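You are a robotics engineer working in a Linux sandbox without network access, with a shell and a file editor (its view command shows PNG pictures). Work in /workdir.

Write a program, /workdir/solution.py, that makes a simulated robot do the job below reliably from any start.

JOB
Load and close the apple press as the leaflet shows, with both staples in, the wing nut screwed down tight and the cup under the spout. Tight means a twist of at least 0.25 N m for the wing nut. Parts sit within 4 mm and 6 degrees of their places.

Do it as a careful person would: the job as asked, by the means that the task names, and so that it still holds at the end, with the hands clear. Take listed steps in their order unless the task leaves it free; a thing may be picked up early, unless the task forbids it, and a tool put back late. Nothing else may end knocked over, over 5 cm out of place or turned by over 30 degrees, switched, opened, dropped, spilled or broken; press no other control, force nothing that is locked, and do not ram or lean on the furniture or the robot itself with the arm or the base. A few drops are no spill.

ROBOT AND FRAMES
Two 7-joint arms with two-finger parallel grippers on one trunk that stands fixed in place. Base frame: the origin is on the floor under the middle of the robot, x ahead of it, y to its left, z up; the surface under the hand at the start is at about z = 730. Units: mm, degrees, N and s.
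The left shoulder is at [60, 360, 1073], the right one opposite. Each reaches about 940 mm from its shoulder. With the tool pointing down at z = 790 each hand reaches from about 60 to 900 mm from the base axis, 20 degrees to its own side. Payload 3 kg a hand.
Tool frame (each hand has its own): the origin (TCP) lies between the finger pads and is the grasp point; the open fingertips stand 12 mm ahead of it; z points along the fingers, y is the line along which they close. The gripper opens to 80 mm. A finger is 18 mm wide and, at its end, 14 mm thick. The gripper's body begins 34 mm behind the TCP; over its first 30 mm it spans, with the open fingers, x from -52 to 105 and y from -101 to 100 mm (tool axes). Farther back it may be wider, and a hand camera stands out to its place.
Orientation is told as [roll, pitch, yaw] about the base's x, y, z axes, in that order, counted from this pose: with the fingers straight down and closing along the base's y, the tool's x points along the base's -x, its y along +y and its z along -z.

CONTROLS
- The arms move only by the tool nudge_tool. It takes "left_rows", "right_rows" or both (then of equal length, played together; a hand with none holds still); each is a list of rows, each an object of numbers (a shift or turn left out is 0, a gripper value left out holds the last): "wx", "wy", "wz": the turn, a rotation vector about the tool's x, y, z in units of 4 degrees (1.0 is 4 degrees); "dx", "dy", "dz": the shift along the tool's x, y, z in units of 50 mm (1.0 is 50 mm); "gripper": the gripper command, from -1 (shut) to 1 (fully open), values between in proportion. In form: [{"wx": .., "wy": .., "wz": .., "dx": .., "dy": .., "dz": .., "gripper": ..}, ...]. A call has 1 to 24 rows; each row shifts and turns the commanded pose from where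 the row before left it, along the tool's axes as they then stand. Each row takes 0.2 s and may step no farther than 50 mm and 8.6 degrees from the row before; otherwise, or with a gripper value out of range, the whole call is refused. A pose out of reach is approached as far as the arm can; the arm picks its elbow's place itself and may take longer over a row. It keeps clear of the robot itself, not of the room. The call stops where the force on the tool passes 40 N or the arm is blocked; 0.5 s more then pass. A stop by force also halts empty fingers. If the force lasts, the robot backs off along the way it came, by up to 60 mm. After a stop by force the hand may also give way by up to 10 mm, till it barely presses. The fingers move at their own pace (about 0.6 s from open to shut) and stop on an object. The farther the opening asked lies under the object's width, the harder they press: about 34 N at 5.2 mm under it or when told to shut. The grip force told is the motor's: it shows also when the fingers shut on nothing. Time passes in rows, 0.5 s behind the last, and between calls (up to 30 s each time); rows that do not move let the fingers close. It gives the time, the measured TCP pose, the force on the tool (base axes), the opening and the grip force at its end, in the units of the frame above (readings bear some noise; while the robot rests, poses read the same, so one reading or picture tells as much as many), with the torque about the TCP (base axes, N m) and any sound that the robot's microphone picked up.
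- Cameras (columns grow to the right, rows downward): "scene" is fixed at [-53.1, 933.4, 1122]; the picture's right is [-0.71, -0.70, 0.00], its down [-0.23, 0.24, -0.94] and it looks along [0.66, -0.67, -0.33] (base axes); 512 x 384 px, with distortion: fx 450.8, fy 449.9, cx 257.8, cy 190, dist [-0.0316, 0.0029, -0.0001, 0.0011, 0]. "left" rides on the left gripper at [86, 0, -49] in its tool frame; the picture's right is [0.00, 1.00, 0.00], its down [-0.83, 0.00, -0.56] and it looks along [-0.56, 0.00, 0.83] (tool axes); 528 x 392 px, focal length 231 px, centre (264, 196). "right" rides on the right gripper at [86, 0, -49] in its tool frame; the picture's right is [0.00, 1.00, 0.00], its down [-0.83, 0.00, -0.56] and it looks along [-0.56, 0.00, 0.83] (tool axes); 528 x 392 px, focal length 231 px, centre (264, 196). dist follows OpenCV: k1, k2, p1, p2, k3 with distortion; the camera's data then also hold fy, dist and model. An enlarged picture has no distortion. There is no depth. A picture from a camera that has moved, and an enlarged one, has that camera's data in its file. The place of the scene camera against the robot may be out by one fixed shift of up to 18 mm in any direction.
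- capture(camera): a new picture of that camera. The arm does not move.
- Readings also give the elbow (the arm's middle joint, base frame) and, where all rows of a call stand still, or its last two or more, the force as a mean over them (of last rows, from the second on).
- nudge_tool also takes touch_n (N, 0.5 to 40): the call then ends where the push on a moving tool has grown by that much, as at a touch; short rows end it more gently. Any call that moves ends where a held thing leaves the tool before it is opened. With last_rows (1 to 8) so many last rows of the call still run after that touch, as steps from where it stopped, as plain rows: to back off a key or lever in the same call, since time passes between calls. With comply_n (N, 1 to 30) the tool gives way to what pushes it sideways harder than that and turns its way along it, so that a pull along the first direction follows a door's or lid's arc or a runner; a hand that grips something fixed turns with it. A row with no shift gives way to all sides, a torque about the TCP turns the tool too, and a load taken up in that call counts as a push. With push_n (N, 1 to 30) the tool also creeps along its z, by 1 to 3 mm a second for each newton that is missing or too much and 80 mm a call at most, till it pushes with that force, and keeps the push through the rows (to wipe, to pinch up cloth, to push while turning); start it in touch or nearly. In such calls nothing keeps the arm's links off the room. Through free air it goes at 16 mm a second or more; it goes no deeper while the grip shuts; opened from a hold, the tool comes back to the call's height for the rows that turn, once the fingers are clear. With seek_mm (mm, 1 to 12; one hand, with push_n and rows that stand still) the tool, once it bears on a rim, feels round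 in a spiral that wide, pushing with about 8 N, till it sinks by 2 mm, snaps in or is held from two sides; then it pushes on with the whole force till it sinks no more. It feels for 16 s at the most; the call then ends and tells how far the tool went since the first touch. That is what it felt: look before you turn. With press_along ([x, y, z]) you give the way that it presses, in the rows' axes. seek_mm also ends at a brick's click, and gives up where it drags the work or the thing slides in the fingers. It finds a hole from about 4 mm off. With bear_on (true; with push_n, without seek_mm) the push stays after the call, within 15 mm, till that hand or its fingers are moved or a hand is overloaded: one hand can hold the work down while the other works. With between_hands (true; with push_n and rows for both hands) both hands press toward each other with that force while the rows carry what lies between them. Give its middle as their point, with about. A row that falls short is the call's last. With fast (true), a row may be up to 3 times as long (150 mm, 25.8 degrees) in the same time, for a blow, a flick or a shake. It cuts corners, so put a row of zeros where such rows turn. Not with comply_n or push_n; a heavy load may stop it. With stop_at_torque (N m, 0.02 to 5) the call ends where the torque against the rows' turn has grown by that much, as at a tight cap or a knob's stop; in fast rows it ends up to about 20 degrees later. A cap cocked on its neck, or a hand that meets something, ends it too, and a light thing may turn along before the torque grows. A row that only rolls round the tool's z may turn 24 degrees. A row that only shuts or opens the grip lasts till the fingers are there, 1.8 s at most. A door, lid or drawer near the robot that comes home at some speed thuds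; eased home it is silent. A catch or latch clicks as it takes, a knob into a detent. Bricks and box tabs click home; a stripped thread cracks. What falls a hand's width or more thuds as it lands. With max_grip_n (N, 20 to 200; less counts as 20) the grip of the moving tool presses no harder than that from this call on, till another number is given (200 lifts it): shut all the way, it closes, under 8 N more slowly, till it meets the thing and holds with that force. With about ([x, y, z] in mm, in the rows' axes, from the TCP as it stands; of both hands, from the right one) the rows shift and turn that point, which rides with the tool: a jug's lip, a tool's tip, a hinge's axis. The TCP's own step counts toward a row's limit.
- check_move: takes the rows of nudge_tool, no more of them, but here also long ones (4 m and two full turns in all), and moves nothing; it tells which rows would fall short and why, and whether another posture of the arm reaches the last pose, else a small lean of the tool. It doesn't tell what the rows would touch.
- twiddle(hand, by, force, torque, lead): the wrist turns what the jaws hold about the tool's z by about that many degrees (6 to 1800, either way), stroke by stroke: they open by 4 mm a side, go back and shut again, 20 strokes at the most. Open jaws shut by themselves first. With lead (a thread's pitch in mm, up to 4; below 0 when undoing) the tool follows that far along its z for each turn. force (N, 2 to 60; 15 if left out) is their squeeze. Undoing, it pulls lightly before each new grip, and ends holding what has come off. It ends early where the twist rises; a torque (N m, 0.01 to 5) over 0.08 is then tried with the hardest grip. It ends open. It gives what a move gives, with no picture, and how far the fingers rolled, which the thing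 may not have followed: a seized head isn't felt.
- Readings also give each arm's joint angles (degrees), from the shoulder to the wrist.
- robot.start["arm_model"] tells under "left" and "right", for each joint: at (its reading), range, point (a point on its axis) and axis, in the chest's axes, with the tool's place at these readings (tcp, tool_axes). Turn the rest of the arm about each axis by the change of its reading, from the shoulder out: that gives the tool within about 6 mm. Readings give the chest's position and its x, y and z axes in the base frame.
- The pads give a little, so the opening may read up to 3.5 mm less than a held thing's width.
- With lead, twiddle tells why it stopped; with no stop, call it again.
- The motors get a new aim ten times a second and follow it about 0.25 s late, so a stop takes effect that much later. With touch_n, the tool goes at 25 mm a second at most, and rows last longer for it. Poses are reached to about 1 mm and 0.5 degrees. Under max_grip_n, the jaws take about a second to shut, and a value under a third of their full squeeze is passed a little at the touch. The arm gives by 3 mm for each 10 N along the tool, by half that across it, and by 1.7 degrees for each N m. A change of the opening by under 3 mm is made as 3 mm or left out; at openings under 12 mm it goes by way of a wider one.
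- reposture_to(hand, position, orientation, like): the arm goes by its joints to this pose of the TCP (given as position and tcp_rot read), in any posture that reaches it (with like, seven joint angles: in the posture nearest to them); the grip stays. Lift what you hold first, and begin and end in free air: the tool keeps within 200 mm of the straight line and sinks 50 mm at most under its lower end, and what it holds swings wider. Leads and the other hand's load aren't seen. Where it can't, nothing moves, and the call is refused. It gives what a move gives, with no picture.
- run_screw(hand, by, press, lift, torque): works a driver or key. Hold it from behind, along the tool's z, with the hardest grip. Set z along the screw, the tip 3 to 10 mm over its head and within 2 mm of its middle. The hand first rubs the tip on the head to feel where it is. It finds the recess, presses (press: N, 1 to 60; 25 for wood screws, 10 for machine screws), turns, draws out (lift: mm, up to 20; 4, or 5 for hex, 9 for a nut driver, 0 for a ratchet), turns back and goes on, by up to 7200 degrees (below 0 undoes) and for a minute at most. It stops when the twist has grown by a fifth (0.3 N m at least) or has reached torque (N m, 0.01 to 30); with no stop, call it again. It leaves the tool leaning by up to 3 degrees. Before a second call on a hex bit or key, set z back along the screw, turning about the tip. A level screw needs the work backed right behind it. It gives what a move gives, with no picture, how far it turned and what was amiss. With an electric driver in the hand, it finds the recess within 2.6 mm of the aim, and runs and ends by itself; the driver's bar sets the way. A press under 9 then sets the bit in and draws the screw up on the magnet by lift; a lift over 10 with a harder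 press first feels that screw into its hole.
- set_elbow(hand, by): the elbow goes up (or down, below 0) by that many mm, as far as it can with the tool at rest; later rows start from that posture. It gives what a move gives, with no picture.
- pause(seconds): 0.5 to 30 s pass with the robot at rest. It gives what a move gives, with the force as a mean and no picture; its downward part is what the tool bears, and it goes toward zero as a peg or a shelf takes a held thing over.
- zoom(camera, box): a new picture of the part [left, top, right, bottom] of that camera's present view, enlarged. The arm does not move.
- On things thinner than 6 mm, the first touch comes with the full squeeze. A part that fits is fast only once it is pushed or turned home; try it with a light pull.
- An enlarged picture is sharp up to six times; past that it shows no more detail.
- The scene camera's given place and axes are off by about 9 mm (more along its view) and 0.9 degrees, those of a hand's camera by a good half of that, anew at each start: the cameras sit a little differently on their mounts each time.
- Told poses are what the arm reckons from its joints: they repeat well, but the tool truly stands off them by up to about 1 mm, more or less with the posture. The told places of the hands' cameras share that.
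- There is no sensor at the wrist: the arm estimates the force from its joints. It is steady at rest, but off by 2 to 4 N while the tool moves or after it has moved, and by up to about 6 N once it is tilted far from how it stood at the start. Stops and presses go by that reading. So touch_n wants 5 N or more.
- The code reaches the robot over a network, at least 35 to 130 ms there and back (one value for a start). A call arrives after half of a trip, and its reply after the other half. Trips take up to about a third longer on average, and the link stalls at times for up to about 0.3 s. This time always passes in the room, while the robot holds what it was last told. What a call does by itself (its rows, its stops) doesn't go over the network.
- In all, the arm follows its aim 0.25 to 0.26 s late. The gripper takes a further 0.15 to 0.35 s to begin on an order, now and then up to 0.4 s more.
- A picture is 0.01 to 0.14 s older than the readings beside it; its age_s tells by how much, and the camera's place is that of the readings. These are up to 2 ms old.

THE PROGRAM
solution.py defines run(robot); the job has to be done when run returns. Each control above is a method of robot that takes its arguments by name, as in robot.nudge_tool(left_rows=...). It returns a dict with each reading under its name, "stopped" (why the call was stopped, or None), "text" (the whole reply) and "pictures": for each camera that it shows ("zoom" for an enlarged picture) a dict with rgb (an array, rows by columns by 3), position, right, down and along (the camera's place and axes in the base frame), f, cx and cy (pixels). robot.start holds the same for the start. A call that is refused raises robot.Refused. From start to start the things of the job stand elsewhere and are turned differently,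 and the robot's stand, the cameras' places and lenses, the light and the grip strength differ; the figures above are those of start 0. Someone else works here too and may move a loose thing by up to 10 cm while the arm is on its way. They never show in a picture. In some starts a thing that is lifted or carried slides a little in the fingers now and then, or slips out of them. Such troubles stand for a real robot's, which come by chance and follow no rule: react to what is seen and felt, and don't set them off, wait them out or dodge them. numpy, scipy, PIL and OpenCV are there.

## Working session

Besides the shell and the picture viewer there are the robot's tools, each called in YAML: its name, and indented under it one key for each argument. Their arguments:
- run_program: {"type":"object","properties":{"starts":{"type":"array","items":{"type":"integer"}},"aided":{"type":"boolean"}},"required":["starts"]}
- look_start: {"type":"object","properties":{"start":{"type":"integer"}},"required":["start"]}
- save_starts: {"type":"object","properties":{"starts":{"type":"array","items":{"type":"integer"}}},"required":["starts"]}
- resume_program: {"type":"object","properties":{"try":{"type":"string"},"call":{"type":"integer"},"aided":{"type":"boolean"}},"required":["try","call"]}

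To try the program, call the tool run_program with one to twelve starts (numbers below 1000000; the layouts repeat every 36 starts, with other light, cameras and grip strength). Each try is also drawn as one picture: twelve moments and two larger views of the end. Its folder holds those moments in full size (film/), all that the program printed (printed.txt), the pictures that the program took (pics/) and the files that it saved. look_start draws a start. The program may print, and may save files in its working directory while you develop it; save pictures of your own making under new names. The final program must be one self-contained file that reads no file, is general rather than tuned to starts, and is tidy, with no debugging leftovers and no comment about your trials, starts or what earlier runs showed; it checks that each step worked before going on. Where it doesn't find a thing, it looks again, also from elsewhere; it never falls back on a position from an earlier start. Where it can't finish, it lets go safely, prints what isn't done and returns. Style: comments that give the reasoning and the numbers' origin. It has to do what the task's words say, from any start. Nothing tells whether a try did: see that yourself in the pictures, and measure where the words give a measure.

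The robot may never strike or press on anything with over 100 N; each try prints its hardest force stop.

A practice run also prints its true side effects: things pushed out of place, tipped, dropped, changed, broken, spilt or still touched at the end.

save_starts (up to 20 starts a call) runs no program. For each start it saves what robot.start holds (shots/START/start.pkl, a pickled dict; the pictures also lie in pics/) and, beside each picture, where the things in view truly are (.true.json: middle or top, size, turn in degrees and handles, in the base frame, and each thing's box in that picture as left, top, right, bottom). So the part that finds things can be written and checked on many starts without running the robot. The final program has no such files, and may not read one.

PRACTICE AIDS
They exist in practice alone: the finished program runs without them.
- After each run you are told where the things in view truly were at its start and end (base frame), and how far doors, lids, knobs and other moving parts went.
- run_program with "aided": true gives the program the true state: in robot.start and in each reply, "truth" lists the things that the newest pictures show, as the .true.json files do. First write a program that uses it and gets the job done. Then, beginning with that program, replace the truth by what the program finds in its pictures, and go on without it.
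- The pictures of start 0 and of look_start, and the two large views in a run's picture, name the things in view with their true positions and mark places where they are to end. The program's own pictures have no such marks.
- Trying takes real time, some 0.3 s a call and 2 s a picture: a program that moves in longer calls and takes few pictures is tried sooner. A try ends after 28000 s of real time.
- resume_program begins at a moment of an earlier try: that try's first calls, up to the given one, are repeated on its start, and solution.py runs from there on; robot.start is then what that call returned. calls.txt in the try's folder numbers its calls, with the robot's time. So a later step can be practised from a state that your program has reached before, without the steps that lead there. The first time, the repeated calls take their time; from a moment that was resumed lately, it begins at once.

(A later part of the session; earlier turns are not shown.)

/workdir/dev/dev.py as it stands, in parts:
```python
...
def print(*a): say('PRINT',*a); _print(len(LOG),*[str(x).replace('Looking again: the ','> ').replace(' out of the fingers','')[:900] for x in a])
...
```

run_program:
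  starts: [336,337,338,339,340,341,342,343,344,345,346,347]

```text
start 336: the program ran to its end; ended at 1541 s after 920 calls; force stops 0; side effects: none; picture: runs/057_start336/film.png
truly, at the start (base frame, mm): press stand middle [503.0, 180.0, 854.0], turned -88.0 degrees; basket half middle [407.0, 496.0, 774.0], turned -111.0 degrees; pomace bag middle [797.0, 346.0, 767.0], turned -152.0 degrees; press board middle [569.0, -124.0, 744.0], turned -97.0 degrees; basket staple middle [649.0, 676.0, 764.0], turned -80.0 degrees; press block middle [496.0, -5.0, 741.0], turned -95.0 degrees; press block middle [432.0, -205.0, 741.0], turned -112.0 degrees; basket half middle [618.0, 496.0, 774.0], turned -81.0 degrees; pomace bag middle [791.0, 676.0, 767.0], turned 23.0 degrees; press board middle [692.0, -75.0, 744.0], turned -94.0 degrees; basket staple middle [588.0, 665.0, 764.0], turned -80.0 degrees; press block middle [723.0, 146.0, 741.0], turned -52.0 degrees; press block middle [439.0, -63.0, 741.0], turned -77.0 degrees; thrust plate middle [642.0, -349.0, 740.0], turned -24.0 degrees; juice cup middle [471.0, 744.0, 752.0], turned -107.0 degrees; wing nut middle [780.0, -231.0, 745.0], turned -82.0 degrees
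truly, at the end (base frame, mm): press stand middle [503.0, 180.0, 854.0], turned -88.0 degrees; basket half middle [458.0, 218.0, 850.0], turned 93.0 degrees; press board middle [464.0, 218.0, 898.0], turned 92.0 degrees; basket staple middle [498.0, 315.0, 880.0], turned -88.0 degrees; press block middle [532.0, 220.0, 929.0], turned -179.0 degrees; press block middle [503.0, 180.0, 907.0], turned -88.0 degrees; basket half middle [545.0, 222.0, 850.0], turned -88.0 degrees; pomace bag middle [458.0, 218.0, 847.0], turned 92.0 degrees; press board middle [539.0, 221.0, 898.0], turned -88.0 degrees; basket staple middle [505.0, 124.0, 880.0], turned -88.0 degrees; press block middle [501.0, 260.0, 907.0], turned -88.0 degrees; press block middle [471.0, 219.0, 929.0], turned 2.0 degrees; thrust plate middle [502.0, 219.0, 950.0], turned -52.0 degrees; juice cup middle [507.0, 74.0, 770.0], turned -11.0 degrees; wing nut middle [502.0, 220.0, 975.0], turned -122.0 degrees
Looking again: the basket half slipped out of the fingers.
Looking again: the cup slipped out of the fingers.
The press is loaded and closed, the wing nut is tight and the cup is under the spout.

start 337: the program ran to its end; ended at 1384 s after 875 calls; force stops 0; side effects: none; picture: runs/057_start337/film.png
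truly, at the start (base frame, mm): press stand middle [492.0, 273.0, 854.0], turned -172.0 degrees; basket half middle [467.0, 490.0, 774.0], turned 7.0 degrees; pomace bag middle [833.0, 315.0, 767.0], turned 3.0 degrees; press board middle [689.0, -18.0, 744.0], turned -84.0 degrees; basket staple middle [631.0, 757.0, 764.0], turned -72.0 degrees; press block middle [571.0, 18.0, 741.0], turned -107.0 degrees; press block middle [760.0, 225.0, 741.0], turned -118.0 degrees; basket half middle [702.0, 532.0, 774.0], turned 92.0 degrees; pomace bag middle [858.0, 569.0, 767.0], turned 107.0 degrees; press board middle [791.0, -26.0, 744.0], turned -84.0 degrees; basket staple middle [573.0, 738.0, 764.0], turned -72.0 degrees; press block middle [436.0, 70.0, 741.0], turned 150.0 degrees; press block middle [506.0, -202.0, 741.0], turned -160.0 degrees; thrust plate middle [689.0, -184.0, 740.0], turned -12.0 degrees; juice cup middle [541.0, 652.0, 752.0], turned -107.0 degrees; wing nut middle [809.0, -188.0, 745.0], turned -85.0 degrees
truly, at the end (base frame, mm): press stand middle [492.0, 274.0, 854.0], turned -172.0 degrees; basket half middle [524.0, 323.0, 850.0], turned 8.0 degrees; pomace bag middle [526.0, 322.0, 847.0], turned 8.0 degrees; press board middle [536.0, 244.0, 898.0], turned -172.0 degrees; basket staple middle [437.0, 267.0, 880.0], turned 8.0 degrees; press block middle [492.0, 275.0, 907.0], turned -172.0 degrees; press block middle [528.0, 310.0, 929.0], turned -81.0 degrees; basket half middle [537.0, 237.0, 850.0], turned -172.0 degrees; pomace bag middle [537.0, 236.0, 847.0], turned -172.0 degrees; press board middle [525.0, 317.0, 898.0], turned 8.0 degrees; basket staple middle [625.0, 294.0, 880.0], turned -172.0 degrees; press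 block middle [571.0, 285.0, 907.0], turned -172.0 degrees; press block middle [535.0, 251.0, 929.0], turned -82.0 degrees; thrust plate middle [532.0, 281.0, 950.0], turned 1.0 degrees; juice cup middle [388.0, 259.0, 770.0], turned -131.0 degrees; wing nut middle [531.0, 279.0, 975.0], turned -173.0 degrees
Looking again: the bag does not show where it was.
The press is loaded and closed, the wing nut is tight and the cup is under the spout.

start 338: the program ran to its end; ended at 1233 s after 786 calls; force stops 0; side effects: none; picture: runs/057_start338/film.png
truly, at the start (base frame, mm): press stand middle [613.0, 201.0, 854.0], turned -90.0 degrees; basket half middle [457.0, 495.0, 774.0], turned 56.0 degrees; pomace bag middle [853.0, 317.0, 767.0], turned 138.0 degrees; press board middle [585.0, -82.0, 744.0], turned -123.0 degrees; basket staple middle [665.0, 660.0, 764.0], turned -80.0 degrees; press block middle [523.0, -272.0, 741.0], turned -50.0 degrees; press block middle [393.0, -166.0, 741.0], turned -67.0 degrees; basket half middle [624.0, 488.0, 774.0], turned -94.0 degrees; pomace bag middle [826.0, 575.0, 767.0], turned 154.0 degrees; press board middle [721.0, -53.0, 744.0], turned -98.0 degrees; basket staple middle [604.0, 649.0, 764.0], turned -80.0 degrees; press block middle [441.0, 180.0, 741.0], turned -11.0 degrees; press block middle [318.0, 52.0, 741.0], turned 2.0 degrees; thrust plate middle [655.0, -225.0, 740.0], turned -90.0 degrees; juice cup middle [533.0, 756.0, 752.0], turned -13.0 degrees; wing nut middle [748.0, -266.0, 745.0], turned -79.0 degrees
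truly, at the end (base frame, mm): press stand middle [613.0, 201.0, 854.0], turned -90.0 degrees; basket half middle [570.0, 242.0, 850.0], turned 90.0 degrees; press board middle [651.0, 241.0, 898.0], turned -90.0 degrees; basket staple middle [614.0, 336.0, 880.0], turned -91.0 degrees; press block middle [584.0, 242.0, 929.0], turned -1.0 degrees; press block middle [613.0, 282.0, 907.0], turned -91.0 degrees; basket half middle [658.0, 240.0, 850.0], turned -90.0 degrees; pomace bag middle [570.0, 243.0, 847.0], turned 90.0 degrees; press board middle [576.0, 242.0, 898.0], turned 90.0 degrees; basket staple middle [614.0, 146.0, 880.0], turned -91.0 degrees; press block middle [644.0, 240.0, 929.0], turned -1.0 degrees; press block middle [615.0, 201.0, 907.0], turned -91.0 degrees; thrust plate middle [614.0, 242.0, 950.0], turned -98.0 degrees; juice cup middle [613.0, 95.0, 770.0], turned -43.0 degrees; wing nut middle [614.0, 241.0, 975.0], turned 124.0 degrees
Looking again: the block does not show where it was.
The press is loaded and closed, the wing nut is tight and the cup is under the spout.

start 339: the program ran to its end; ended at 1159 s after 750 calls; force stops 0; side effects: none; picture: runs/057_start339/film.png
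truly, at the start (base frame, mm): press stand middle [597.0, 98.0, 854.0], turned -172.0 degrees; basket half middle [577.0, 390.0, 774.0], turned -96.0 degrees; pomace bag middle [879.0, 299.0, 767.0], turned -108.0 degrees; press board middle [692.0, -123.0, 744.0], turned -87.0 degrees; basket staple middle [615.0, 579.0, 764.0], turned -91.0 degrees; press block middle [467.0, -81.0, 741.0], turned -69.0 degrees; press block middle [552.0, -190.0, 741.0], turned -180.0 degrees; basket half middle [683.0, 380.0, 774.0], turned -90.0 degrees; pomace bag middle [820.0, 498.0, 767.0], turned -171.0 degrees; press board middle [791.0, -203.0, 744.0], turned -83.0 degrees; basket staple middle [553.0, 579.0, 764.0], turned -91.0 degrees; press block middle [608.0, -322.0, 741.0], turned -45.0 degrees; press block middle [396.0, -290.0, 741.0], turned -45.0 degrees; thrust plate middle [720.0, -388.0, 740.0], turned 176.0 degrees; juice cup middle [394.0, 386.0, 752.0], turned 19.0 degrees; wing nut middle [805.0, -368.0, 745.0], turned -86.0 degrees
truly, at the end (base frame, mm): press stand middle [596.0, 97.0, 854.0], turned -172.0 degrees; basket half middle [629.0, 146.0, 850.0], turned 8.0 degrees; press board middle [641.0, 66.0, 898.0], turned -173.0 degrees; basket staple middle [542.0, 90.0, 880.0], turned 8.0 degrees; press block middle [640.0, 73.0, 929.0], turned -83.0 degrees; press block middle [596.0, 98.0, 907.0], turned -172.0 degrees; basket half middle [643.0, 60.0, 850.0], turned -172.0 degrees; press board middle [630.0, 140.0, 898.0], turned 7.0 degrees; basket staple middle [730.0, 115.0, 880.0], turned -173.0 degrees; press block middle [632.0, 133.0, 929.0], turned 98.0 degrees; press block middle [675.0, 108.0, 907.0], turned 7.0 degrees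; thrust plate middle [635.0, 104.0, 950.0], turned 151.0 degrees; juice cup middle [492.0, 83.0, 770.0], turned -3.0 degrees; wing nut middle [636.0, 103.0, 975.0], turned 177.0 degrees
The press is loaded and closed, the wing nut is tight and the cup is under the spout.

start 340: the program ran to its end; ended at 1499 s after 932 calls; force stops 0; side effects: none; picture: runs/057_start340/film.png
truly, at the start (base frame, mm): press stand middle [493.0, 189.0, 854.0], turned -4.0 degrees; basket half middle [391.0, 553.0, 774.0], turned -61.0 degrees; pomace bag middle [864.0, 296.0, 767.0], turned 133.0 degrees; press board middle [697.0, -42.0, 744.0], turned -90.0 degrees; basket staple middle [639.0, 627.0, 764.0], turned -73.0 degrees; press block middle [571.0, 25.0, 741.0], turned -79.0 degrees; press block middle [491.0, -219.0, 741.0], turned -73.0 degrees; basket half middle [653.0, 444.0, 774.0], turned -98.0 degrees; pomace bag middle [781.0, 676.0, 767.0], turned -95.0 degrees; press board middle [806.0, 10.0, 744.0], turned -80.0 degrees; basket staple middle [580.0, 608.0, 764.0], turned -73.0 degrees; press block middle [570.0, -63.0, 741.0], turned -90.0 degrees; press block middle [465.0, -67.0, 741.0], turned -176.0 degrees; thrust plate middle [647.0, -263.0, 740.0], turned 129.0 degrees; juice cup middle [860.0, 508.0, 752.0], turned -104.0 degrees; wing nut middle [795.0, -236.0, 745.0], turned 99.0 degrees
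truly, at the end (base frame, mm): press stand middle [493.0, 188.0, 854.0], turned -4.0 degrees; basket half middle [456.0, 233.0, 850.0], turned -4.0 degrees; pomace bag middle [449.0, 146.0, 847.0], turned 176.0 degrees; press board middle [450.0, 153.0, 898.0], turned 176.0 degrees; basket staple middle [358.0, 196.0, 880.0], turned -4.0 degrees; press block middle [456.0, 220.0, 929.0], turned -94.0 degrees; press block middle [413.0, 193.0, 907.0], turned -3.0 degrees; basket half middle [449.0, 146.0, 850.0], turned 176.0 degrees; pomace bag middle [455.0, 233.0, 847.0], turned -4.0 degrees; press board middle [456.0, 227.0, 898.0], turned -3.0 degrees; basket staple middle [548.0, 182.0, 880.0], turned 176.0 degrees; press block middle [493.0, 187.0, 907.0], turned 177.0 degrees; press block middle [451.0, 160.0, 929.0], turned -93.0 degrees; thrust plate middle [453.0, 189.0, 950.0], turned 124.0 degrees; juice cup middle [599.0, 181.0, 770.0], turned 102.0 degrees; wing nut middle [453.0, 191.0, 975.0], turned 12.0 degrees
Looking again: the basket half slipped out of the fingers.
Looking again: the staple slipped out of the fingers.
Looking again: the block slipped out of the fingers.
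Looking again: the block does not show where it was.
The press is loaded and closed, the wing nut is tight and the cup is under the spout.

start 341: the program ran to its end; ended at 1217 s after 779 calls; force stops 0; side effects: none; picture: runs/057_start341/film.png
truly, at the start (base frame, mm): press stand middle [440.0, 110.0, 854.0], turned -175.0 degrees; basket half middle [451.0, 368.0, 774.0], turned -136.0 degrees; pomace bag middle [782.0, 223.0, 767.0], turned 82.0 degrees; press board middle [660.0, -121.0, 744.0], turned -91.0 degrees; basket staple middle [666.0, 563.0, 764.0], turned -66.0 degrees; press block middle [340.0, -86.0, 741.0], turned 95.0 degrees; press block middle [440.0, -311.0, 741.0], turned -88.0 degrees; basket half middle [630.0, 371.0, 774.0], turned -98.0 degrees; pomace bag middle [869.0, 540.0, 767.0], turned 123.0 degrees; press board middle [749.0, -137.0, 744.0], turned -90.0 degrees; basket staple middle [610.0, 537.0, 764.0], turned -66.0 degrees; press block middle [564.0, -93.0, 741.0], turned -37.0 degrees; press block middle [389.0, -145.0, 741.0], turned -89.0 degrees; thrust plate middle [673.0, 59.0, 740.0], turned 9.0 degrees; juice cup middle [534.0, 672.0, 752.0], turned -129.0 degrees; wing nut middle [654.0, -340.0, 745.0], turned -61.0 degrees
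truly, at the end (base frame, mm): press stand middle [439.0, 110.0, 854.0], turned -175.0 degrees; basket half middle [484.0, 69.0, 850.0], turned -176.0 degrees; press board middle [483.0, 76.0, 898.0], turned -176.0 degrees; basket staple middle [387.0, 105.0, 880.0], turned 5.0 degrees; press block middle [439.0, 110.0, 907.0], turned -176.0 degrees; press block middle [479.0, 144.0, 929.0], turned -86.0 degrees; basket half middle [477.0, 156.0, 850.0], turned 4.0 degrees; pomace bag middle [483.0, 69.0, 847.0], turned -176.0 degrees; press board middle [478.0, 150.0, 898.0], turned 5.0 degrees; basket staple middle [574.0, 120.0, 880.0], turned -175.0 degrees; press block middle [520.0, 115.0, 907.0], turned 5.0 degrees; press block middle [482.0, 84.0, 929.0], turned -86.0 degrees; thrust plate middle [480.0, 114.0, 950.0], turned 14.0 degrees; juice cup middle [334.0, 100.0, 770.0], turned 114.0 degrees; wing nut middle [479.0, 113.0, 975.0], turned -93.0 degrees
Looking again: the wing nut slipped out of the fingers.
The press is loaded and closed, the wing nut is tight and the cup is under the spout.

start 342: the program ran to its end; ended at 1772 s after 1147 calls; force stops 0; side effects: none; picture: runs/057_start342/film.png
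truly, at the start (base frame, mm): press stand middle [585.0, 235.0, 854.0], turned -90.0 degrees; basket half middle [424.0, 526.0, 774.0], turned -10.0 degrees; pomace bag middle [839.0, 305.0, 767.0], turned 163.0 degrees; press board middle [647.0, -18.0, 744.0], turned -95.0 degrees; basket staple middle [578.0, 650.0, 764.0], turned -88.0 degrees; press block middle [428.0, 38.0, 741.0], turned -73.0 degrees; press block middle [381.0, 231.0, 741.0], turned 141.0 degrees; basket half middle [676.0, 551.0, 774.0], turned -91.0 degrees; pomace bag middle [808.0, 593.0, 767.0], turned -108.0 degrees; press board middle [750.0, 20.0, 744.0], turned -93.0 degrees; basket staple middle [516.0, 649.0, 764.0], turned -88.0 degrees; press block middle [425.0, -47.0, 741.0], turned -102.0 degrees; press block middle [371.0, -180.0, 741.0], turned 157.0 degrees; thrust plate middle [595.0, -173.0, 740.0], turned -27.0 degrees; juice cup middle [377.0, 751.0, 752.0], turned 10.0 degrees; wing nut middle [756.0, -210.0, 745.0], turned -100.0 degrees
truly, at the end (base frame, mm): press stand middle [585.0, 235.0, 854.0], turned -90.0 degrees; basket half middle [541.0, 276.0, 850.0], turned 90.0 degrees; pomace bag middle [542.0, 276.0, 847.0], turned 89.0 degrees; press board middle [549.0, 275.0, 898.0], turned 89.0 degrees; basket staple middle [585.0, 371.0, 880.0], turned -91.0 degrees; press block middle [556.0, 276.0, 929.0], turned 0.0 degrees; press block middle [616.0, 275.0, 929.0], turned 179.0 degrees; basket half middle [628.0, 275.0, 850.0], turned -90.0 degrees; pomace bag middle [629.0, 274.0, 847.0], turned -90.0 degrees; press board middle [623.0, 275.0, 898.0], turned -91.0 degrees; basket staple middle [585.0, 181.0, 880.0], turned -91.0 degrees; press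 block middle [585.0, 315.0, 907.0], turned -90.0 degrees; press block middle [586.0, 236.0, 907.0], turned 90.0 degrees; thrust plate middle [586.0, 276.0, 950.0], turned -23.0 degrees; juice cup middle [584.0, 129.0, 770.0], turned -89.0 degrees; wing nut middle [585.0, 275.0, 975.0], turned 173.0 degrees
Looking again: the left hand ended 60 mm short (stopped in row 2 (left hand): the force on the tool changed by as much as was asked; the commanded pose now lies on the row's line, as far along as the tool got).
Looking again: the basket half slipped out of the fingers.
Looking again: a bag seems to have been pushed out of its place.
Looking again: a bag seems to have been pushed out of its place.
Looking again: no grip brings the bag to where it has to go.
Looking again: the staple slipped out of the fingers.
The press is loaded and closed, the wing nut is tight and the cup is under the spout.

start 343: the program ran to its end; ended at 1425 s after 898 calls; force stops 0; side effects: none; picture: runs/057_start343/film.png
truly, at the start (base frame, mm): press stand middle [591.0, 246.0, 854.0], turned -168.0 degrees; basket half middle [479.0, 515.0, 774.0], turned -155.0 degrees; pomace bag middle [811.0, 517.0, 767.0], turned 7.0 degrees; press board middle [586.0, -40.0, 744.0], turned -87.0 degrees; basket staple middle [561.0, 689.0, 764.0], turned -77.0 degrees; press block middle [574.0, -227.0, 741.0], turned -177.0 degrees; press block middle [410.0, -179.0, 741.0], turned 46.0 degrees; basket half middle [865.0, 292.0, 774.0], turned -95.0 degrees; pomace bag middle [829.0, 657.0, 767.0], turned -44.0 degrees; press board middle [740.0, -93.0, 744.0], turned -96.0 degrees; basket staple middle [501.0, 675.0, 764.0], turned -77.0 degrees; press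 block middle [351.0, -52.0, 741.0], turned 78.0 degrees; press block middle [503.0, -238.0, 741.0], turned -161.0 degrees; thrust plate middle [663.0, -247.0, 740.0], turned 11.0 degrees; juice cup middle [669.0, 566.0, 752.0], turned 158.0 degrees; wing nut middle [760.0, -285.0, 745.0], turned -99.0 degrees
truly, at the end (base frame, mm): press stand middle [591.0, 246.0, 854.0], turned -167.0 degrees; basket half middle [639.0, 213.0, 850.0], turned -168.0 degrees; pomace bag middle [621.0, 297.0, 847.0], turned 13.0 degrees; press board middle [639.0, 219.0, 898.0], turned -168.0 degrees; basket staple middle [538.0, 235.0, 880.0], turned 13.0 degrees; press block middle [624.0, 283.0, 929.0], turned -78.0 degrees; press block middle [593.0, 246.0, 907.0], turned 13.0 degrees; basket half middle [620.0, 298.0, 850.0], turned 12.0 degrees; pomace bag middle [639.0, 211.0, 847.0], turned -167.0 degrees; press board middle [623.0, 291.0, 898.0], turned 13.0 degrees; basket staple middle [724.0, 275.0, 880.0], turned -168.0 degrees; press block middle [671.0, 264.0, 907.0], turned -168.0 degrees; press block middle [637.0, 226.0, 929.0], turned -77.0 degrees; thrust plate middle [631.0, 256.0, 950.0], turned 21.0 degrees; juice cup middle [488.0, 223.0, 770.0], turned 140.0 degrees; wing nut middle [630.0, 254.0, 975.0], turned -136.0 degrees
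Looking again: a bag seems to have been pushed out of its place.
Looking again: the block slipped out of the fingers.
Looking again: the block slipped out of the fingers.
The press is loaded and closed, the wing nut is tight and the cup is under the spout.

start 344: the program ran to its end; ended at 1175 s after 723 calls; force stops 0; side effects: none; picture: runs/057_start344/film.png
truly, at the start (base frame, mm): press stand middle [435.0, 142.0, 854.0], turned -16.0 degrees; basket half middle [454.0, 382.0, 774.0], turned -7.0 degrees; pomace bag middle [775.0, 429.0, 767.0], turned 0.0 degrees; press board middle [594.0, -106.0, 744.0], turned -106.0 degrees; basket staple middle [526.0, 508.0, 764.0], turned -82.0 degrees; press block middle [458.0, -90.0, 741.0], turned -100.0 degrees; press block middle [329.0, -115.0, 741.0], turned -56.0 degrees; basket half middle [748.0, 163.0, 774.0], turned -134.0 degrees; pomace bag middle [865.0, 560.0, 767.0], turned -157.0 degrees; press board middle [742.0, -135.0, 744.0], turned -108.0 degrees; basket staple middle [465.0, 499.0, 764.0], turned -82.0 degrees; press block middle [444.0, -403.0, 741.0], turned -129.0 degrees; press block middle [571.0, -480.0, 741.0], turned -104.0 degrees; thrust plate middle [615.0, -301.0, 740.0], turned -98.0 degrees; juice cup middle [514.0, 680.0, 752.0], turned -95.0 degrees; wing nut middle [766.0, -354.0, 745.0], turned -70.0 degrees
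truly, at the end (base frame, mm): press stand middle [435.0, 142.0, 854.0], turned -16.0 degrees; basket half middle [409.0, 195.0, 850.0], turned -16.0 degrees; pomace bag middle [385.0, 112.0, 847.0], turned 164.0 degrees; press board middle [407.0, 190.0, 898.0], turned -16.0 degrees; basket staple middle [306.0, 178.0, 880.0], turned -15.0 degrees; press block middle [358.0, 164.0, 907.0], turned -16.0 degrees; press block middle [435.0, 141.0, 907.0], turned -16.0 degrees; basket half middle [385.0, 111.0, 850.0], turned 165.0 degrees; pomace bag middle [408.0, 194.0, 847.0], turned -16.0 degrees; press board middle [386.0, 118.0, 898.0], turned 164.0 degrees; basket staple middle [489.0, 127.0, 880.0], turned 164.0 degrees; press block middle [405.0, 182.0, 929.0], turned -106.0 degrees; press block middle [389.0, 125.0, 929.0], turned -106.0 degrees; thrust plate middle [397.0, 152.0, 950.0], turned -129.0 degrees; juice cup middle [536.0, 114.0, 770.0], turned -141.0 degrees; wing nut middle [397.0, 153.0, 975.0], turned -131.0 degrees
Looking again: the board does not show where it was.
The press is loaded and closed, the wing nut is tight and the cup is under the spout.

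start 345: the program ran to its end; ended at 1288 s after 823 calls; force stops 0; side effects: none; picture: runs/057_start345/film.png
truly, at the start (base frame, mm): press stand middle [441.0, 263.0, 854.0], turned 170.0 degrees; basket half middle [569.0, 533.0, 774.0], turned 94.0 degrees; pomace bag middle [814.0, 247.0, 767.0], turned 178.0 degrees; press board middle [646.0, 17.0, 744.0], turned -89.0 degrees; basket staple middle [570.0, 757.0, 764.0], turned -63.0 degrees; press block middle [665.0, 310.0, 741.0], turned -175.0 degrees; press block middle [549.0, -272.0, 741.0], turned -114.0 degrees; basket half middle [811.0, 434.0, 774.0], turned 152.0 degrees; pomace bag middle [842.0, 671.0, 767.0], turned 17.0 degrees; press board middle [769.0, -6.0, 744.0], turned -89.0 degrees; basket staple middle [514.0, 729.0, 764.0], turned -63.0 degrees; press block middle [457.0, -14.0, 741.0], turned 8.0 degrees; press block middle [533.0, 8.0, 741.0], turned -149.0 degrees; thrust plate middle [750.0, -183.0, 740.0], turned -80.0 degrees; juice cup middle [382.0, 500.0, 752.0], turned 76.0 degrees; wing nut middle [555.0, -143.0, 745.0], turned -106.0 degrees
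truly, at the end (base frame, mm): press stand middle [441.0, 264.0, 854.0], turned 170.0 degrees; basket half middle [472.0, 214.0, 850.0], turned 170.0 degrees; pomace bag middle [488.0, 300.0, 847.0], turned -10.0 degrees; press board middle [487.0, 293.0, 898.0], turned -10.0 degrees; basket staple middle [387.0, 274.0, 880.0], turned -10.0 degrees; press block middle [486.0, 285.0, 929.0], turned 80.0 degrees; press block middle [476.0, 228.0, 929.0], turned -100.0 degrees; basket half middle [489.0, 300.0, 850.0], turned -10.0 degrees; pomace bag middle [472.0, 214.0, 847.0], turned 170.0 degrees; press board middle [474.0, 220.0, 898.0], turned 170.0 degrees; basket staple middle [575.0, 241.0, 880.0], turned 170.0 degrees; press block middle [520.0, 248.0, 907.0], turned -10.0 degrees; press block middle [441.0, 263.0, 907.0], turned 170.0 degrees; thrust plate middle [480.0, 257.0, 950.0], turned -122.0 degrees; juice cup middle [337.0, 283.0, 770.0], turned 65.0 degrees; wing nut middle [480.0, 256.0, 975.0], turned -151.0 degrees
The press is loaded and closed, the wing nut is tight and the cup is under the spout.

start 346: the program ran to its end; ended at 1363 s after 901 calls; force stops 0; side effects: none; picture: runs/057_start346/film.png
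truly, at the start (base frame, mm): press stand middle [585.0, 86.0, 854.0], turned -89.0 degrees; basket half middle [408.0, 398.0, 774.0], turned 130.0 degrees; pomace bag middle [787.0, 333.0, 767.0], turned -172.0 degrees; press board middle [638.0, -191.0, 744.0], turned -109.0 degrees; basket staple middle [738.0, 570.0, 764.0], turned -118.0 degrees; press block middle [407.0, 203.0, 741.0], turned 176.0 degrees; press block middle [522.0, -362.0, 741.0], turned 118.0 degrees; basket half middle [837.0, 122.0, 774.0], turned -104.0 degrees; pomace bag middle [930.0, 491.0, 767.0], turned 134.0 degrees; press board middle [747.0, -172.0, 744.0], turned -90.0 degrees; basket staple middle [683.0, 599.0, 764.0], turned -118.0 degrees; press block middle [272.0, -90.0, 741.0], turned 122.0 degrees; press block middle [394.0, -42.0, 741.0], turned 51.0 degrees; thrust plate middle [653.0, -393.0, 740.0], turned -9.0 degrees; juice cup middle [574.0, 507.0, 752.0], turned 35.0 degrees; wing nut middle [763.0, -390.0, 745.0], turned -82.0 degrees
truly, at the end (base frame, mm): press stand middle [585.0, 86.0, 854.0], turned -89.0 degrees; basket half middle [541.0, 126.0, 850.0], turned 91.0 degrees; pomace bag middle [629.0, 129.0, 847.0], turned -89.0 degrees; press board middle [549.0, 127.0, 898.0], turned 91.0 degrees; press block middle [584.0, 168.0, 907.0], turned -89.0 degrees; basket half middle [629.0, 128.0, 850.0], turned -89.0 degrees; pomace bag middle [541.0, 126.0, 847.0], turned 91.0 degrees; basket staple middle [587.0, 33.0, 880.0], turned -89.0 degrees; press block middle [556.0, 128.0, 929.0], turned -179.0 degrees; press block middle [586.0, 88.0, 907.0], turned 91.0 degrees; thrust plate middle [585.0, 127.0, 950.0], turned -38.0 degrees; juice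 cup middle [588.0, -19.0, 770.0], turned -24.0 degrees; wing nut middle [585.0, 126.0, 975.0], turned -144.0 degrees
Looking again: a bag seems to have been pushed out of its place.
Looking again: the board does not go down where it should.
The press is loaded and closed, the wing nut is tight and the cup is under the spout.

start 347: the program ran to its end; ended at 1375 s after 897 calls; force stops 0; side effects: none; picture: runs/057_start347/film.png
truly, at the start (base frame, mm): press stand middle [638.0, 188.0, 854.0], turned -175.0 degrees; basket half middle [434.0, 437.0, 774.0], turned 170.0 degrees; pomace bag middle [704.0, 371.0, 767.0], turned 178.0 degrees; press board middle [616.0, -40.0, 744.0], turned -99.0 degrees; basket staple middle [540.0, 637.0, 764.0], turned -79.0 degrees; press block middle [373.0, -71.0, 741.0], turned 67.0 degrees; press block middle [536.0, -241.0, 741.0], turned -11.0 degrees; basket half middle [834.0, 488.0, 774.0], turned 11.0 degrees; pomace bag middle [765.0, 683.0, 767.0], turned -105.0 degrees; press board middle [758.0, -41.0, 744.0], turned -88.0 degrees; basket staple middle [479.0, 625.0, 764.0], turned -79.0 degrees; press block middle [345.0, 192.0, 741.0], turned 162.0 degrees; press block middle [449.0, -208.0, 741.0], turned -10.0 degrees; thrust plate middle [650.0, -267.0, 740.0], turned -107.0 degrees; juice cup middle [450.0, 716.0, 752.0], turned 8.0 degrees; wing nut middle [760.0, -255.0, 745.0], turned -69.0 degrees
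truly, at the end (base frame, mm): press stand middle [638.0, 188.0, 854.0], turned -175.0 degrees; basket half middle [674.0, 235.0, 850.0], turned 5.0 degrees; pomace bag middle [682.0, 148.0, 847.0], turned -175.0 degrees; press board middle [681.0, 155.0, 898.0], turned -175.0 degrees; basket staple middle [583.0, 183.0, 880.0], turned 5.0 degrees; press block middle [638.0, 187.0, 907.0], turned 5.0 degrees; press block middle [675.0, 222.0, 928.0], turned -84.0 degrees; basket half middle [681.0, 149.0, 850.0], turned -175.0 degrees; pomace bag middle [673.0, 235.0, 847.0], turned 6.0 degrees; press board middle [675.0, 229.0, 898.0], turned 5.0 degrees; basket staple middle [772.0, 199.0, 880.0], turned -175.0 degrees; press block middle [681.0, 163.0, 929.0], turned -84.0 degrees; press block middle [717.0, 196.0, 907.0], turned 5.0 degrees; thrust plate middle [677.0, 192.0, 950.0], turned -77.0 degrees; juice cup middle [533.0, 178.0, 770.0], turned 44.0 degrees; wing nut middle [678.0, 191.0, 975.0], turned -110.0 degrees
Looking again: the bag does not show where it was.
Looking again: a block seems to have been pushed out of its place.
The press is loaded and closed, the wing nut is tight and the cup is under the spout.
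```

```bash
cd /workdir && cat tmp/e2.py && ls runs/057_start336
```

```text
# compact end truth on stdin: tag, then letter x y yaw ... (S stand H half G bag B board T staple L lower U upper P plate C cup N nut); heights checked by eye
import sys,re; src=open('/workdir/tmp/end.py').read(); exec(src[:src.index("if sys.argv[1]=='-'")])
K=dict(S=('press stand',854),H=('basket half',850),G=('pomace bag',847),B=('press board',898),T=('basket staple',880),L=('press block',907),U=('press block',929),P=('thrust plate',950),C=('juice cup',770),N=('wing nut',975))
for l in sys.stdin:
    if l.strip(): report(l.split()[0],[(K[m[0]][0],[float(m[1]),float(m[2]),K[m[0]][1]],float(m[3] or 0)) for m in re.findall(r'([A-Z])(-?\d+) (-?\d+)(?: (-?\d+))?',l)])
calls.txt
film
film.png
pics
printed.txt
solution.py
```

```bash
cd /workdir && python3 tmp/e2.py <<'EOF'
336 S503 180 -88 H458 218 93 B464 218 92 T498 315 -88 U532 220 -179 L503 180 -88 H545 222 -88 G458 218 92 B539 221 -88 T505 124 -88 L501 260 -88 U471 219 2 P502 219 C507 74 N502 220
337 S492 274 -172 H524 323 8 G526 322 8 B536 244 -172 T437 267 8 L492 275 -172 U528 310 -81 H537 237 -172 G537 236 -172 B525 317 8 T625 294 -172 L571 285 -172 U535 251 -82 P532 281 C388 259 N531 279
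338 S613 201 -90 H570 242 90 B651 241 -90 T614 336 -91 U584 242 -1 L613 282 -91 H658 240 -90 G570 243 90 B576 242 90 T614 146 -91 U644 240 -1 L615 201 -91 P614 242 C613 95 N614 241
339 S596 97 -172 H629 146 8 B641 66 -173 T542 90 8 U640 73 -83 L596 98 -172 H643 60 -172 B630 140 7 T730 115 -173 U632 133 98 L675 108 7 P635 104 C492 83 N636 103
340 S493 188 -4 H456 233 -4 G449 146 176 B450 153 176 T358 196 -4 U456 220 -94 L413 193 -3 H449 146 176 G455 233 -4 B456 227 -3 T548 182 176 L493 187 177 U451 160 -93 P453 189 C599 181 N453 191
341 S439 110 -175 H484 69 -176 B483 76 -176 T387 105 5 L439 110 -176 U479 144 -86 H477 156 4 G483 69 -176 B478 150 5 T574 120 -175 L520 115 5 U482 84 -86 P480 114 C334 100 N479 113
342 S585 235 -90 H541 276 90 G542 276 89 B549 275 89 T585 371 -91 U556 276 0 U616 275 179 H628 275 -90 G629 274 -90 B623 275 -91 T585 181 -91 L585 315 -90 L586 236 90 P586 276 C584 129 N585 275
343 S591 246 -167 H639 213 -168 G621 297 13 B639 219 -168 T538 235 13 U624 283 -78 L593 246 13 H620 298 12 G639 211 -167 B623 291 13 T724 275 -168 L671 264 -168 U637 226 -77 P631 256 C488 223 N630 254
344 S435 142 -16 H409 195 -16 G385 112 164 B407 190 -16 T306 178 -15 L358 164 -16 L435 141 -16 H385 111 165 G408 194 -16 B386 118 164 T489 127 164 U405 182 -106 U389 125 -106 P397 152 C536 114 N397 153
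345 S441 264 170 H472 214 170 G488 300 -10 B487 293 -10 T387 274 -10 U486 285 80 U476 228 -100 H489 300 -10 G472 214 170 B474 220 170 T575 241 170 L520 248 -10 L441 263 170 P480 257 C337 283 N480 256
346 S585 86 -89 H541 126 91 G629 129 -89 B549 127 91 L584 168 -89 H629 128 -89 G541 126 91 T587 33 -89 U556 128 -179 L586 88 91 P585 127 C588 -19 N585 126
347 S638 188 -175 H674 235 5 G682 148 -175 B681 155 -175 T583 183 5 L638 187 5 U675 222 -84 H681 149 -175 G673 235 6 B675 229 5 T772 199 -175 U681 163 -84 L717 196 5 P677 192 C533 178 N678 191
EOF
```

```text
336 n14 worst 1.1 | bag MISSING 0,0.1 |hal -1,-0.6 0,-0.4 |sta 1,0.0 -0,-0.3 |boa 0,-0.3 1,-0.0 |blo 0,-0.0 -0,0.8 1,0.4 -0,-0.6 |pla 1,0.4 |nut -0,0.4 |cup 0,0.3
337 n15 worst 2.0 | bag 1,0.4 -0,-0.7 |hal 1,-1.1 1,0.1 |sta 0,-0.7 1,-1.3 |boa 1,-1.9 1,0.3 |blo -0,-1.0 0,0.1 1,-1.2 -1,-0.6 |pla -1,-1.4 |nut 1,0.5 |cup -1,0.4
338 n14 worst 2.1 | bag MISSING -2,-0.5 |hal 1,1.0 -1,-1.0 |sta 0,1.0 0,1.0 |boa 0,0.3 -1,-0.7 |blo 0,2.0 -1,0.0 1,1.0 -1,1.0 |pla -1,1.0 |nut 0,1.0 |cup 0,-0.0
339 n13 worst 1.6 | bag MISSING MISSING |hal -1,-0.8 1,-0.1 |sta -1,-0.6 -0,0.8 |boa -0,-0.7 0,0.1 |blo -0,-1.0 0,0.1 -0,-0.1 -1,-0.6 |pla 0,-1.5 |nut -0,-0.4 |cup -1,-0.6
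340 n15 worst 2.2 | bag -1,-1.3 -1,1.5 |hal -0,-1.7 -1,1.0 |sta 0,-2.1 -0,-1.4 |boa 0,-1.4 -0,0.2 |blo 0,-1.0 -0,-0.6 1,-0.7 0,-0.9 |pla 0,-1.8 |nut -0,0.2 |cup 0,0.4
341 n14 worst 2.8 | bag -0,1.2 MISSING |hal -1,0.8 -2,-1.5 |sta -3,0.4 -0,1.8 |boa -1,0.0 -2,-1.3 |blo 0,-0.0 -1,2.1 -1,-0.4 -3,-0.4 |pla -1,-0.4 |nut -0,0.5 |cup -1,0.8
342 n15 worst 1.7 | bag 1,0.5 -1,-0.5 |hal 0,-1.0 -1,-0.0 |sta -1,-0.0 -1,0.0 |boa 0,0.3 -0,-1.7 |blo -1,1.0 0,0.0 0,1.0 -1,1.0 |pla -1,1.0 |nut 0,0.0 |cup 0,-1.0
343 n15 worst 2.1 | bag 1,1.4 -1,-0.6 |hal 1,-1.0 0,0.1 |sta -1,-1.2 -1,1.7 |boa -1,-0.6 -1,-1.1 |blo -2,0.4 -2,0.5 -0,-0.2 -0,1.4 |pla -1,-0.7 |nut 0,1.0 |cup -0,-0.8
344 n15 worst 1.5 | bag -0,-1.0 0,-0.9 |hal 0,-0.2 0,-0.4 |sta 1,0.5 1,-1.0 |boa -0,0.7 -0,-1.1 |blo 0,-1.0 -0,-0.1 0,0.2 0,1.0 |pla 1,-0.9 |nut 0,0.1 |cup -1,0.9
345 n15 worst 2.1 | bag 1,0.4 -0,0.1 |hal 1,-0.1 -1,-0.2 |sta -0,-0.5 -1,-0.6 |boa -0,-0.1 -0,-1.2 |blo -0,1.0 -1,2.0 -1,-0.6 -1,1.5 |pla 0,0.1 |nut 0,1.1 |cup -0,-0.7
346 n12 worst 3.0 | bag -2,1.2 -1,-0.2 |hal -1,0.7 -1,-0.7 |sta -2,1.1 MISSING |boa MISSING -2,-2.4 |blo -2,1.0 -2,0.4 MISSING -2,1.7 |pla -1,0.7 |nut 0,0.7 |cup -1,1.2
347 n15 worst 1.5 | bag -0,0.2 1,0.3 |hal 1,-1.4 0,-0.3 |sta 0,0.2 1,0.7 |boa 0,-1.1 -0,-0.1 |blo 0,1.0 1,-1.1 -1,-1.3 0,-0.6 |pla 1,-0.6 |nut -0,0.5 |cup -1,0.8
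```

View /workdir/runs/057_start346/film.png

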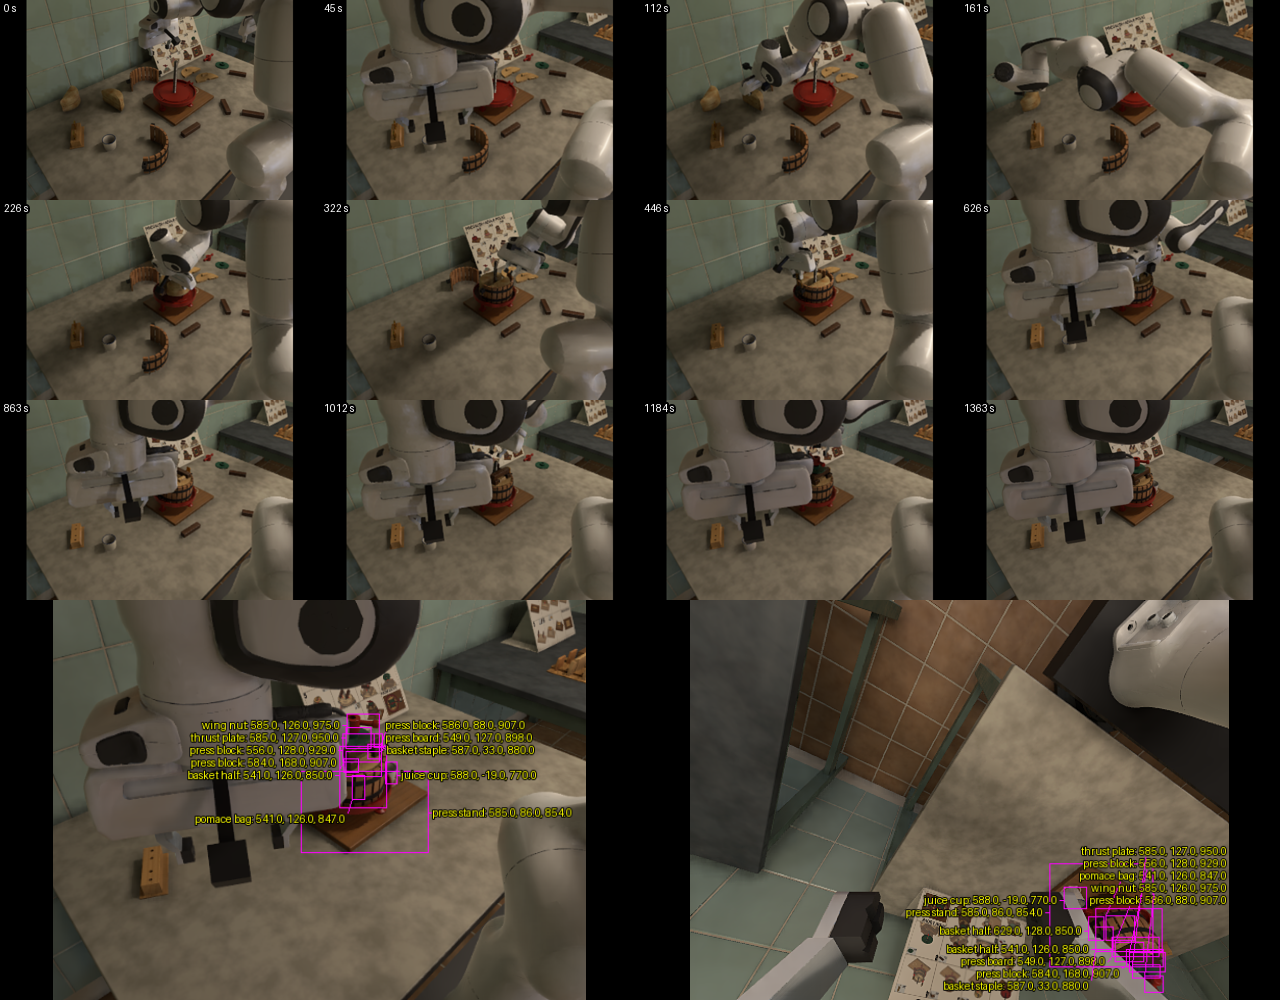

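```bash
cd /workdir && ls runs/057_start346/pics | tail -40 | tr '\n' ' '; ls runs/057_start346/pics | wc -l; ls runs/057_start346/film; tail -30 runs/057_start346/calls.txt | cut -c1-150
```

```text
766_right.json 766_right.png 777_right.json 777_right.png 788_right.json 788_right.png 801_right.json 801_right.png 810_right.json 810_right.png 822_right.json 822_right.png 835_right.json 835_right.png 846_right.json 846_right.png 858_right.json 858_right.png 868_right.json 868_right.png 881_right.json 881_right.png 891_right.json 891_right.png 903_right.json 903_right.png 921_left.json 921_left.png 928_left.json 928_left.png 931_left.json 931_left.png 940_left.json 940_left.png 942_left.json 942_left.png 949_left.json 949_left.png 951_left.json 951_left.png 328
00_0s.png
01_45s.png
02_112s.png
03_161s.png
04_226s.png
05_322s.png
06_446s.png
07_626s.png
08_863s.png
09_1012s.png
10_1184s.png
11_1363s.png
872 1314.8 s capture
873 1316.5 s nudge_tool
874 1317.9 s nudge_tool
875 1318.0 s capture
876 1318.2 s check_move
877 1320.8 s nudge_tool
878 1324.0 s nudge_tool
879 1325.0 s nudge_tool
880 1328.0 s nudge_tool
881 1330.2 s nudge_tool
882 1333.3 s nudge_tool
883 1335.5 s nudge_tool
884 1335.5 s capture
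885 1336.7 s nudge_tool
886 1336.7 s capture
887 1337.9 s nudge_tool
888 1338.7 s nudge_tool
889 1339.4 s nudge_tool
890 1341.5 s nudge_tool
891 1342.7 s nudge_tool
892 1343.8 s nudge_tool
893 1343.9 s capture
894 1344.7 s nudge_tool
895 1344.8 s capture
896 1346.8 s nudge_tool
897 1349.8 s nudge_tool
898 1353.8 s nudge_tool
899 1354.0 s check_move
900 1359.4 s nudge_tool
901 1363.1 s nudge_tool
```

```bash
cd /workdir && python3 - <<'EOF'
import cv2,numpy as np,glob
fs=sorted(glob.glob('runs/057_start346/pics/*.png'))
sel=[f for f in fs if int(f.split('/')[-1].split('_')[0])>=640]
print([f.split('/')[-1] for f in sel])
pick=['921_left','928_left','931_left','940_left','949_left','951_left']
ims=[cv2.imread(f'runs/057_start346/pics/{p}.png') for p in pick]
cv2.imwrite('tmp/a.png',np.vstack([np.hstack(ims[:3]),np.hstack(ims[3:])]))
EOF
```

```text
['646_right.png', '652_right.png', '656_right.png', '663_right.png', '665_right.png', '674_right.png', '676_right.png', '683_right.png', '687_right.png', '691_right.png', '698_right.png', '700_right.png', '706_right.png', '708_right.png', '715_right.png', '721_right.png', '724_right.png', '730_right.png', '732_right.png', '740_right.png', '742_right.png', '750_right.png', '756_right.png', '759_right.png', '764_right.png', '766_right.png', '777_right.png', '788_right.png', '801_right.png', '810_right.png', '822_right.png', '835_right.png', '846_right.png', '858_right.png', '868_right.png', '881_right.png', '891_right.png', '903_right.png', '921_left.png', '928_left.png', '931_left.png', '940_left.png', '942_left.png', '949_left.png', '951_left.png']
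```

View /workdir/tmp/a.png

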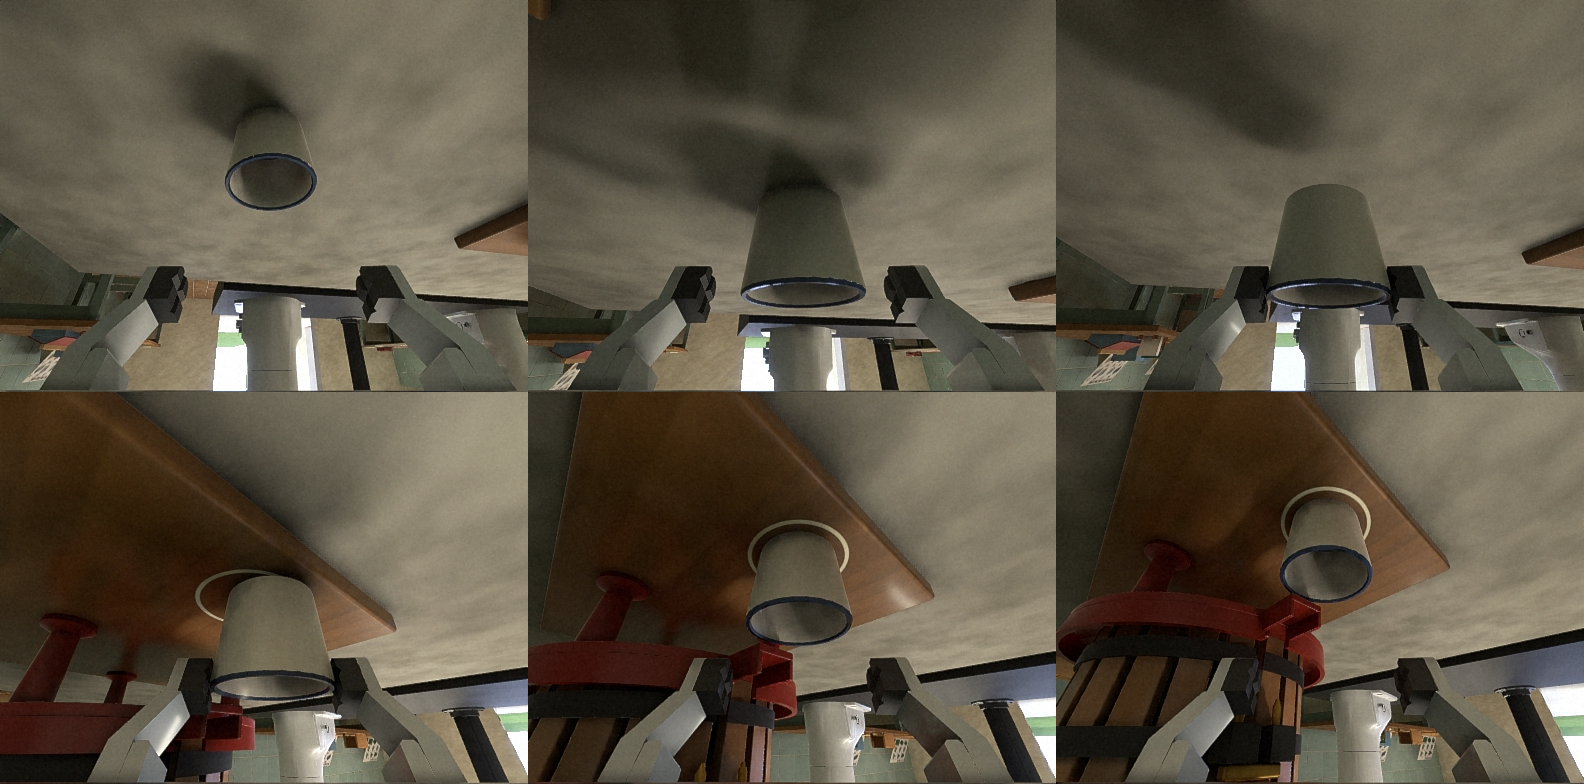

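```bash
cd /workdir && python3 - <<'EOF'
import cv2,numpy as np,glob
pick=['698_right','700_right','742_right','766_right','891_right','903_right']
ims=[cv2.imread(f'runs/057_start346/pics/{p}.png') for p in pick]
cv2.imwrite('tmp/a.png',np.vstack([np.hstack(ims[:3]),np.hstack(ims[3:])]))
EOF
```

```text
(no output)
```

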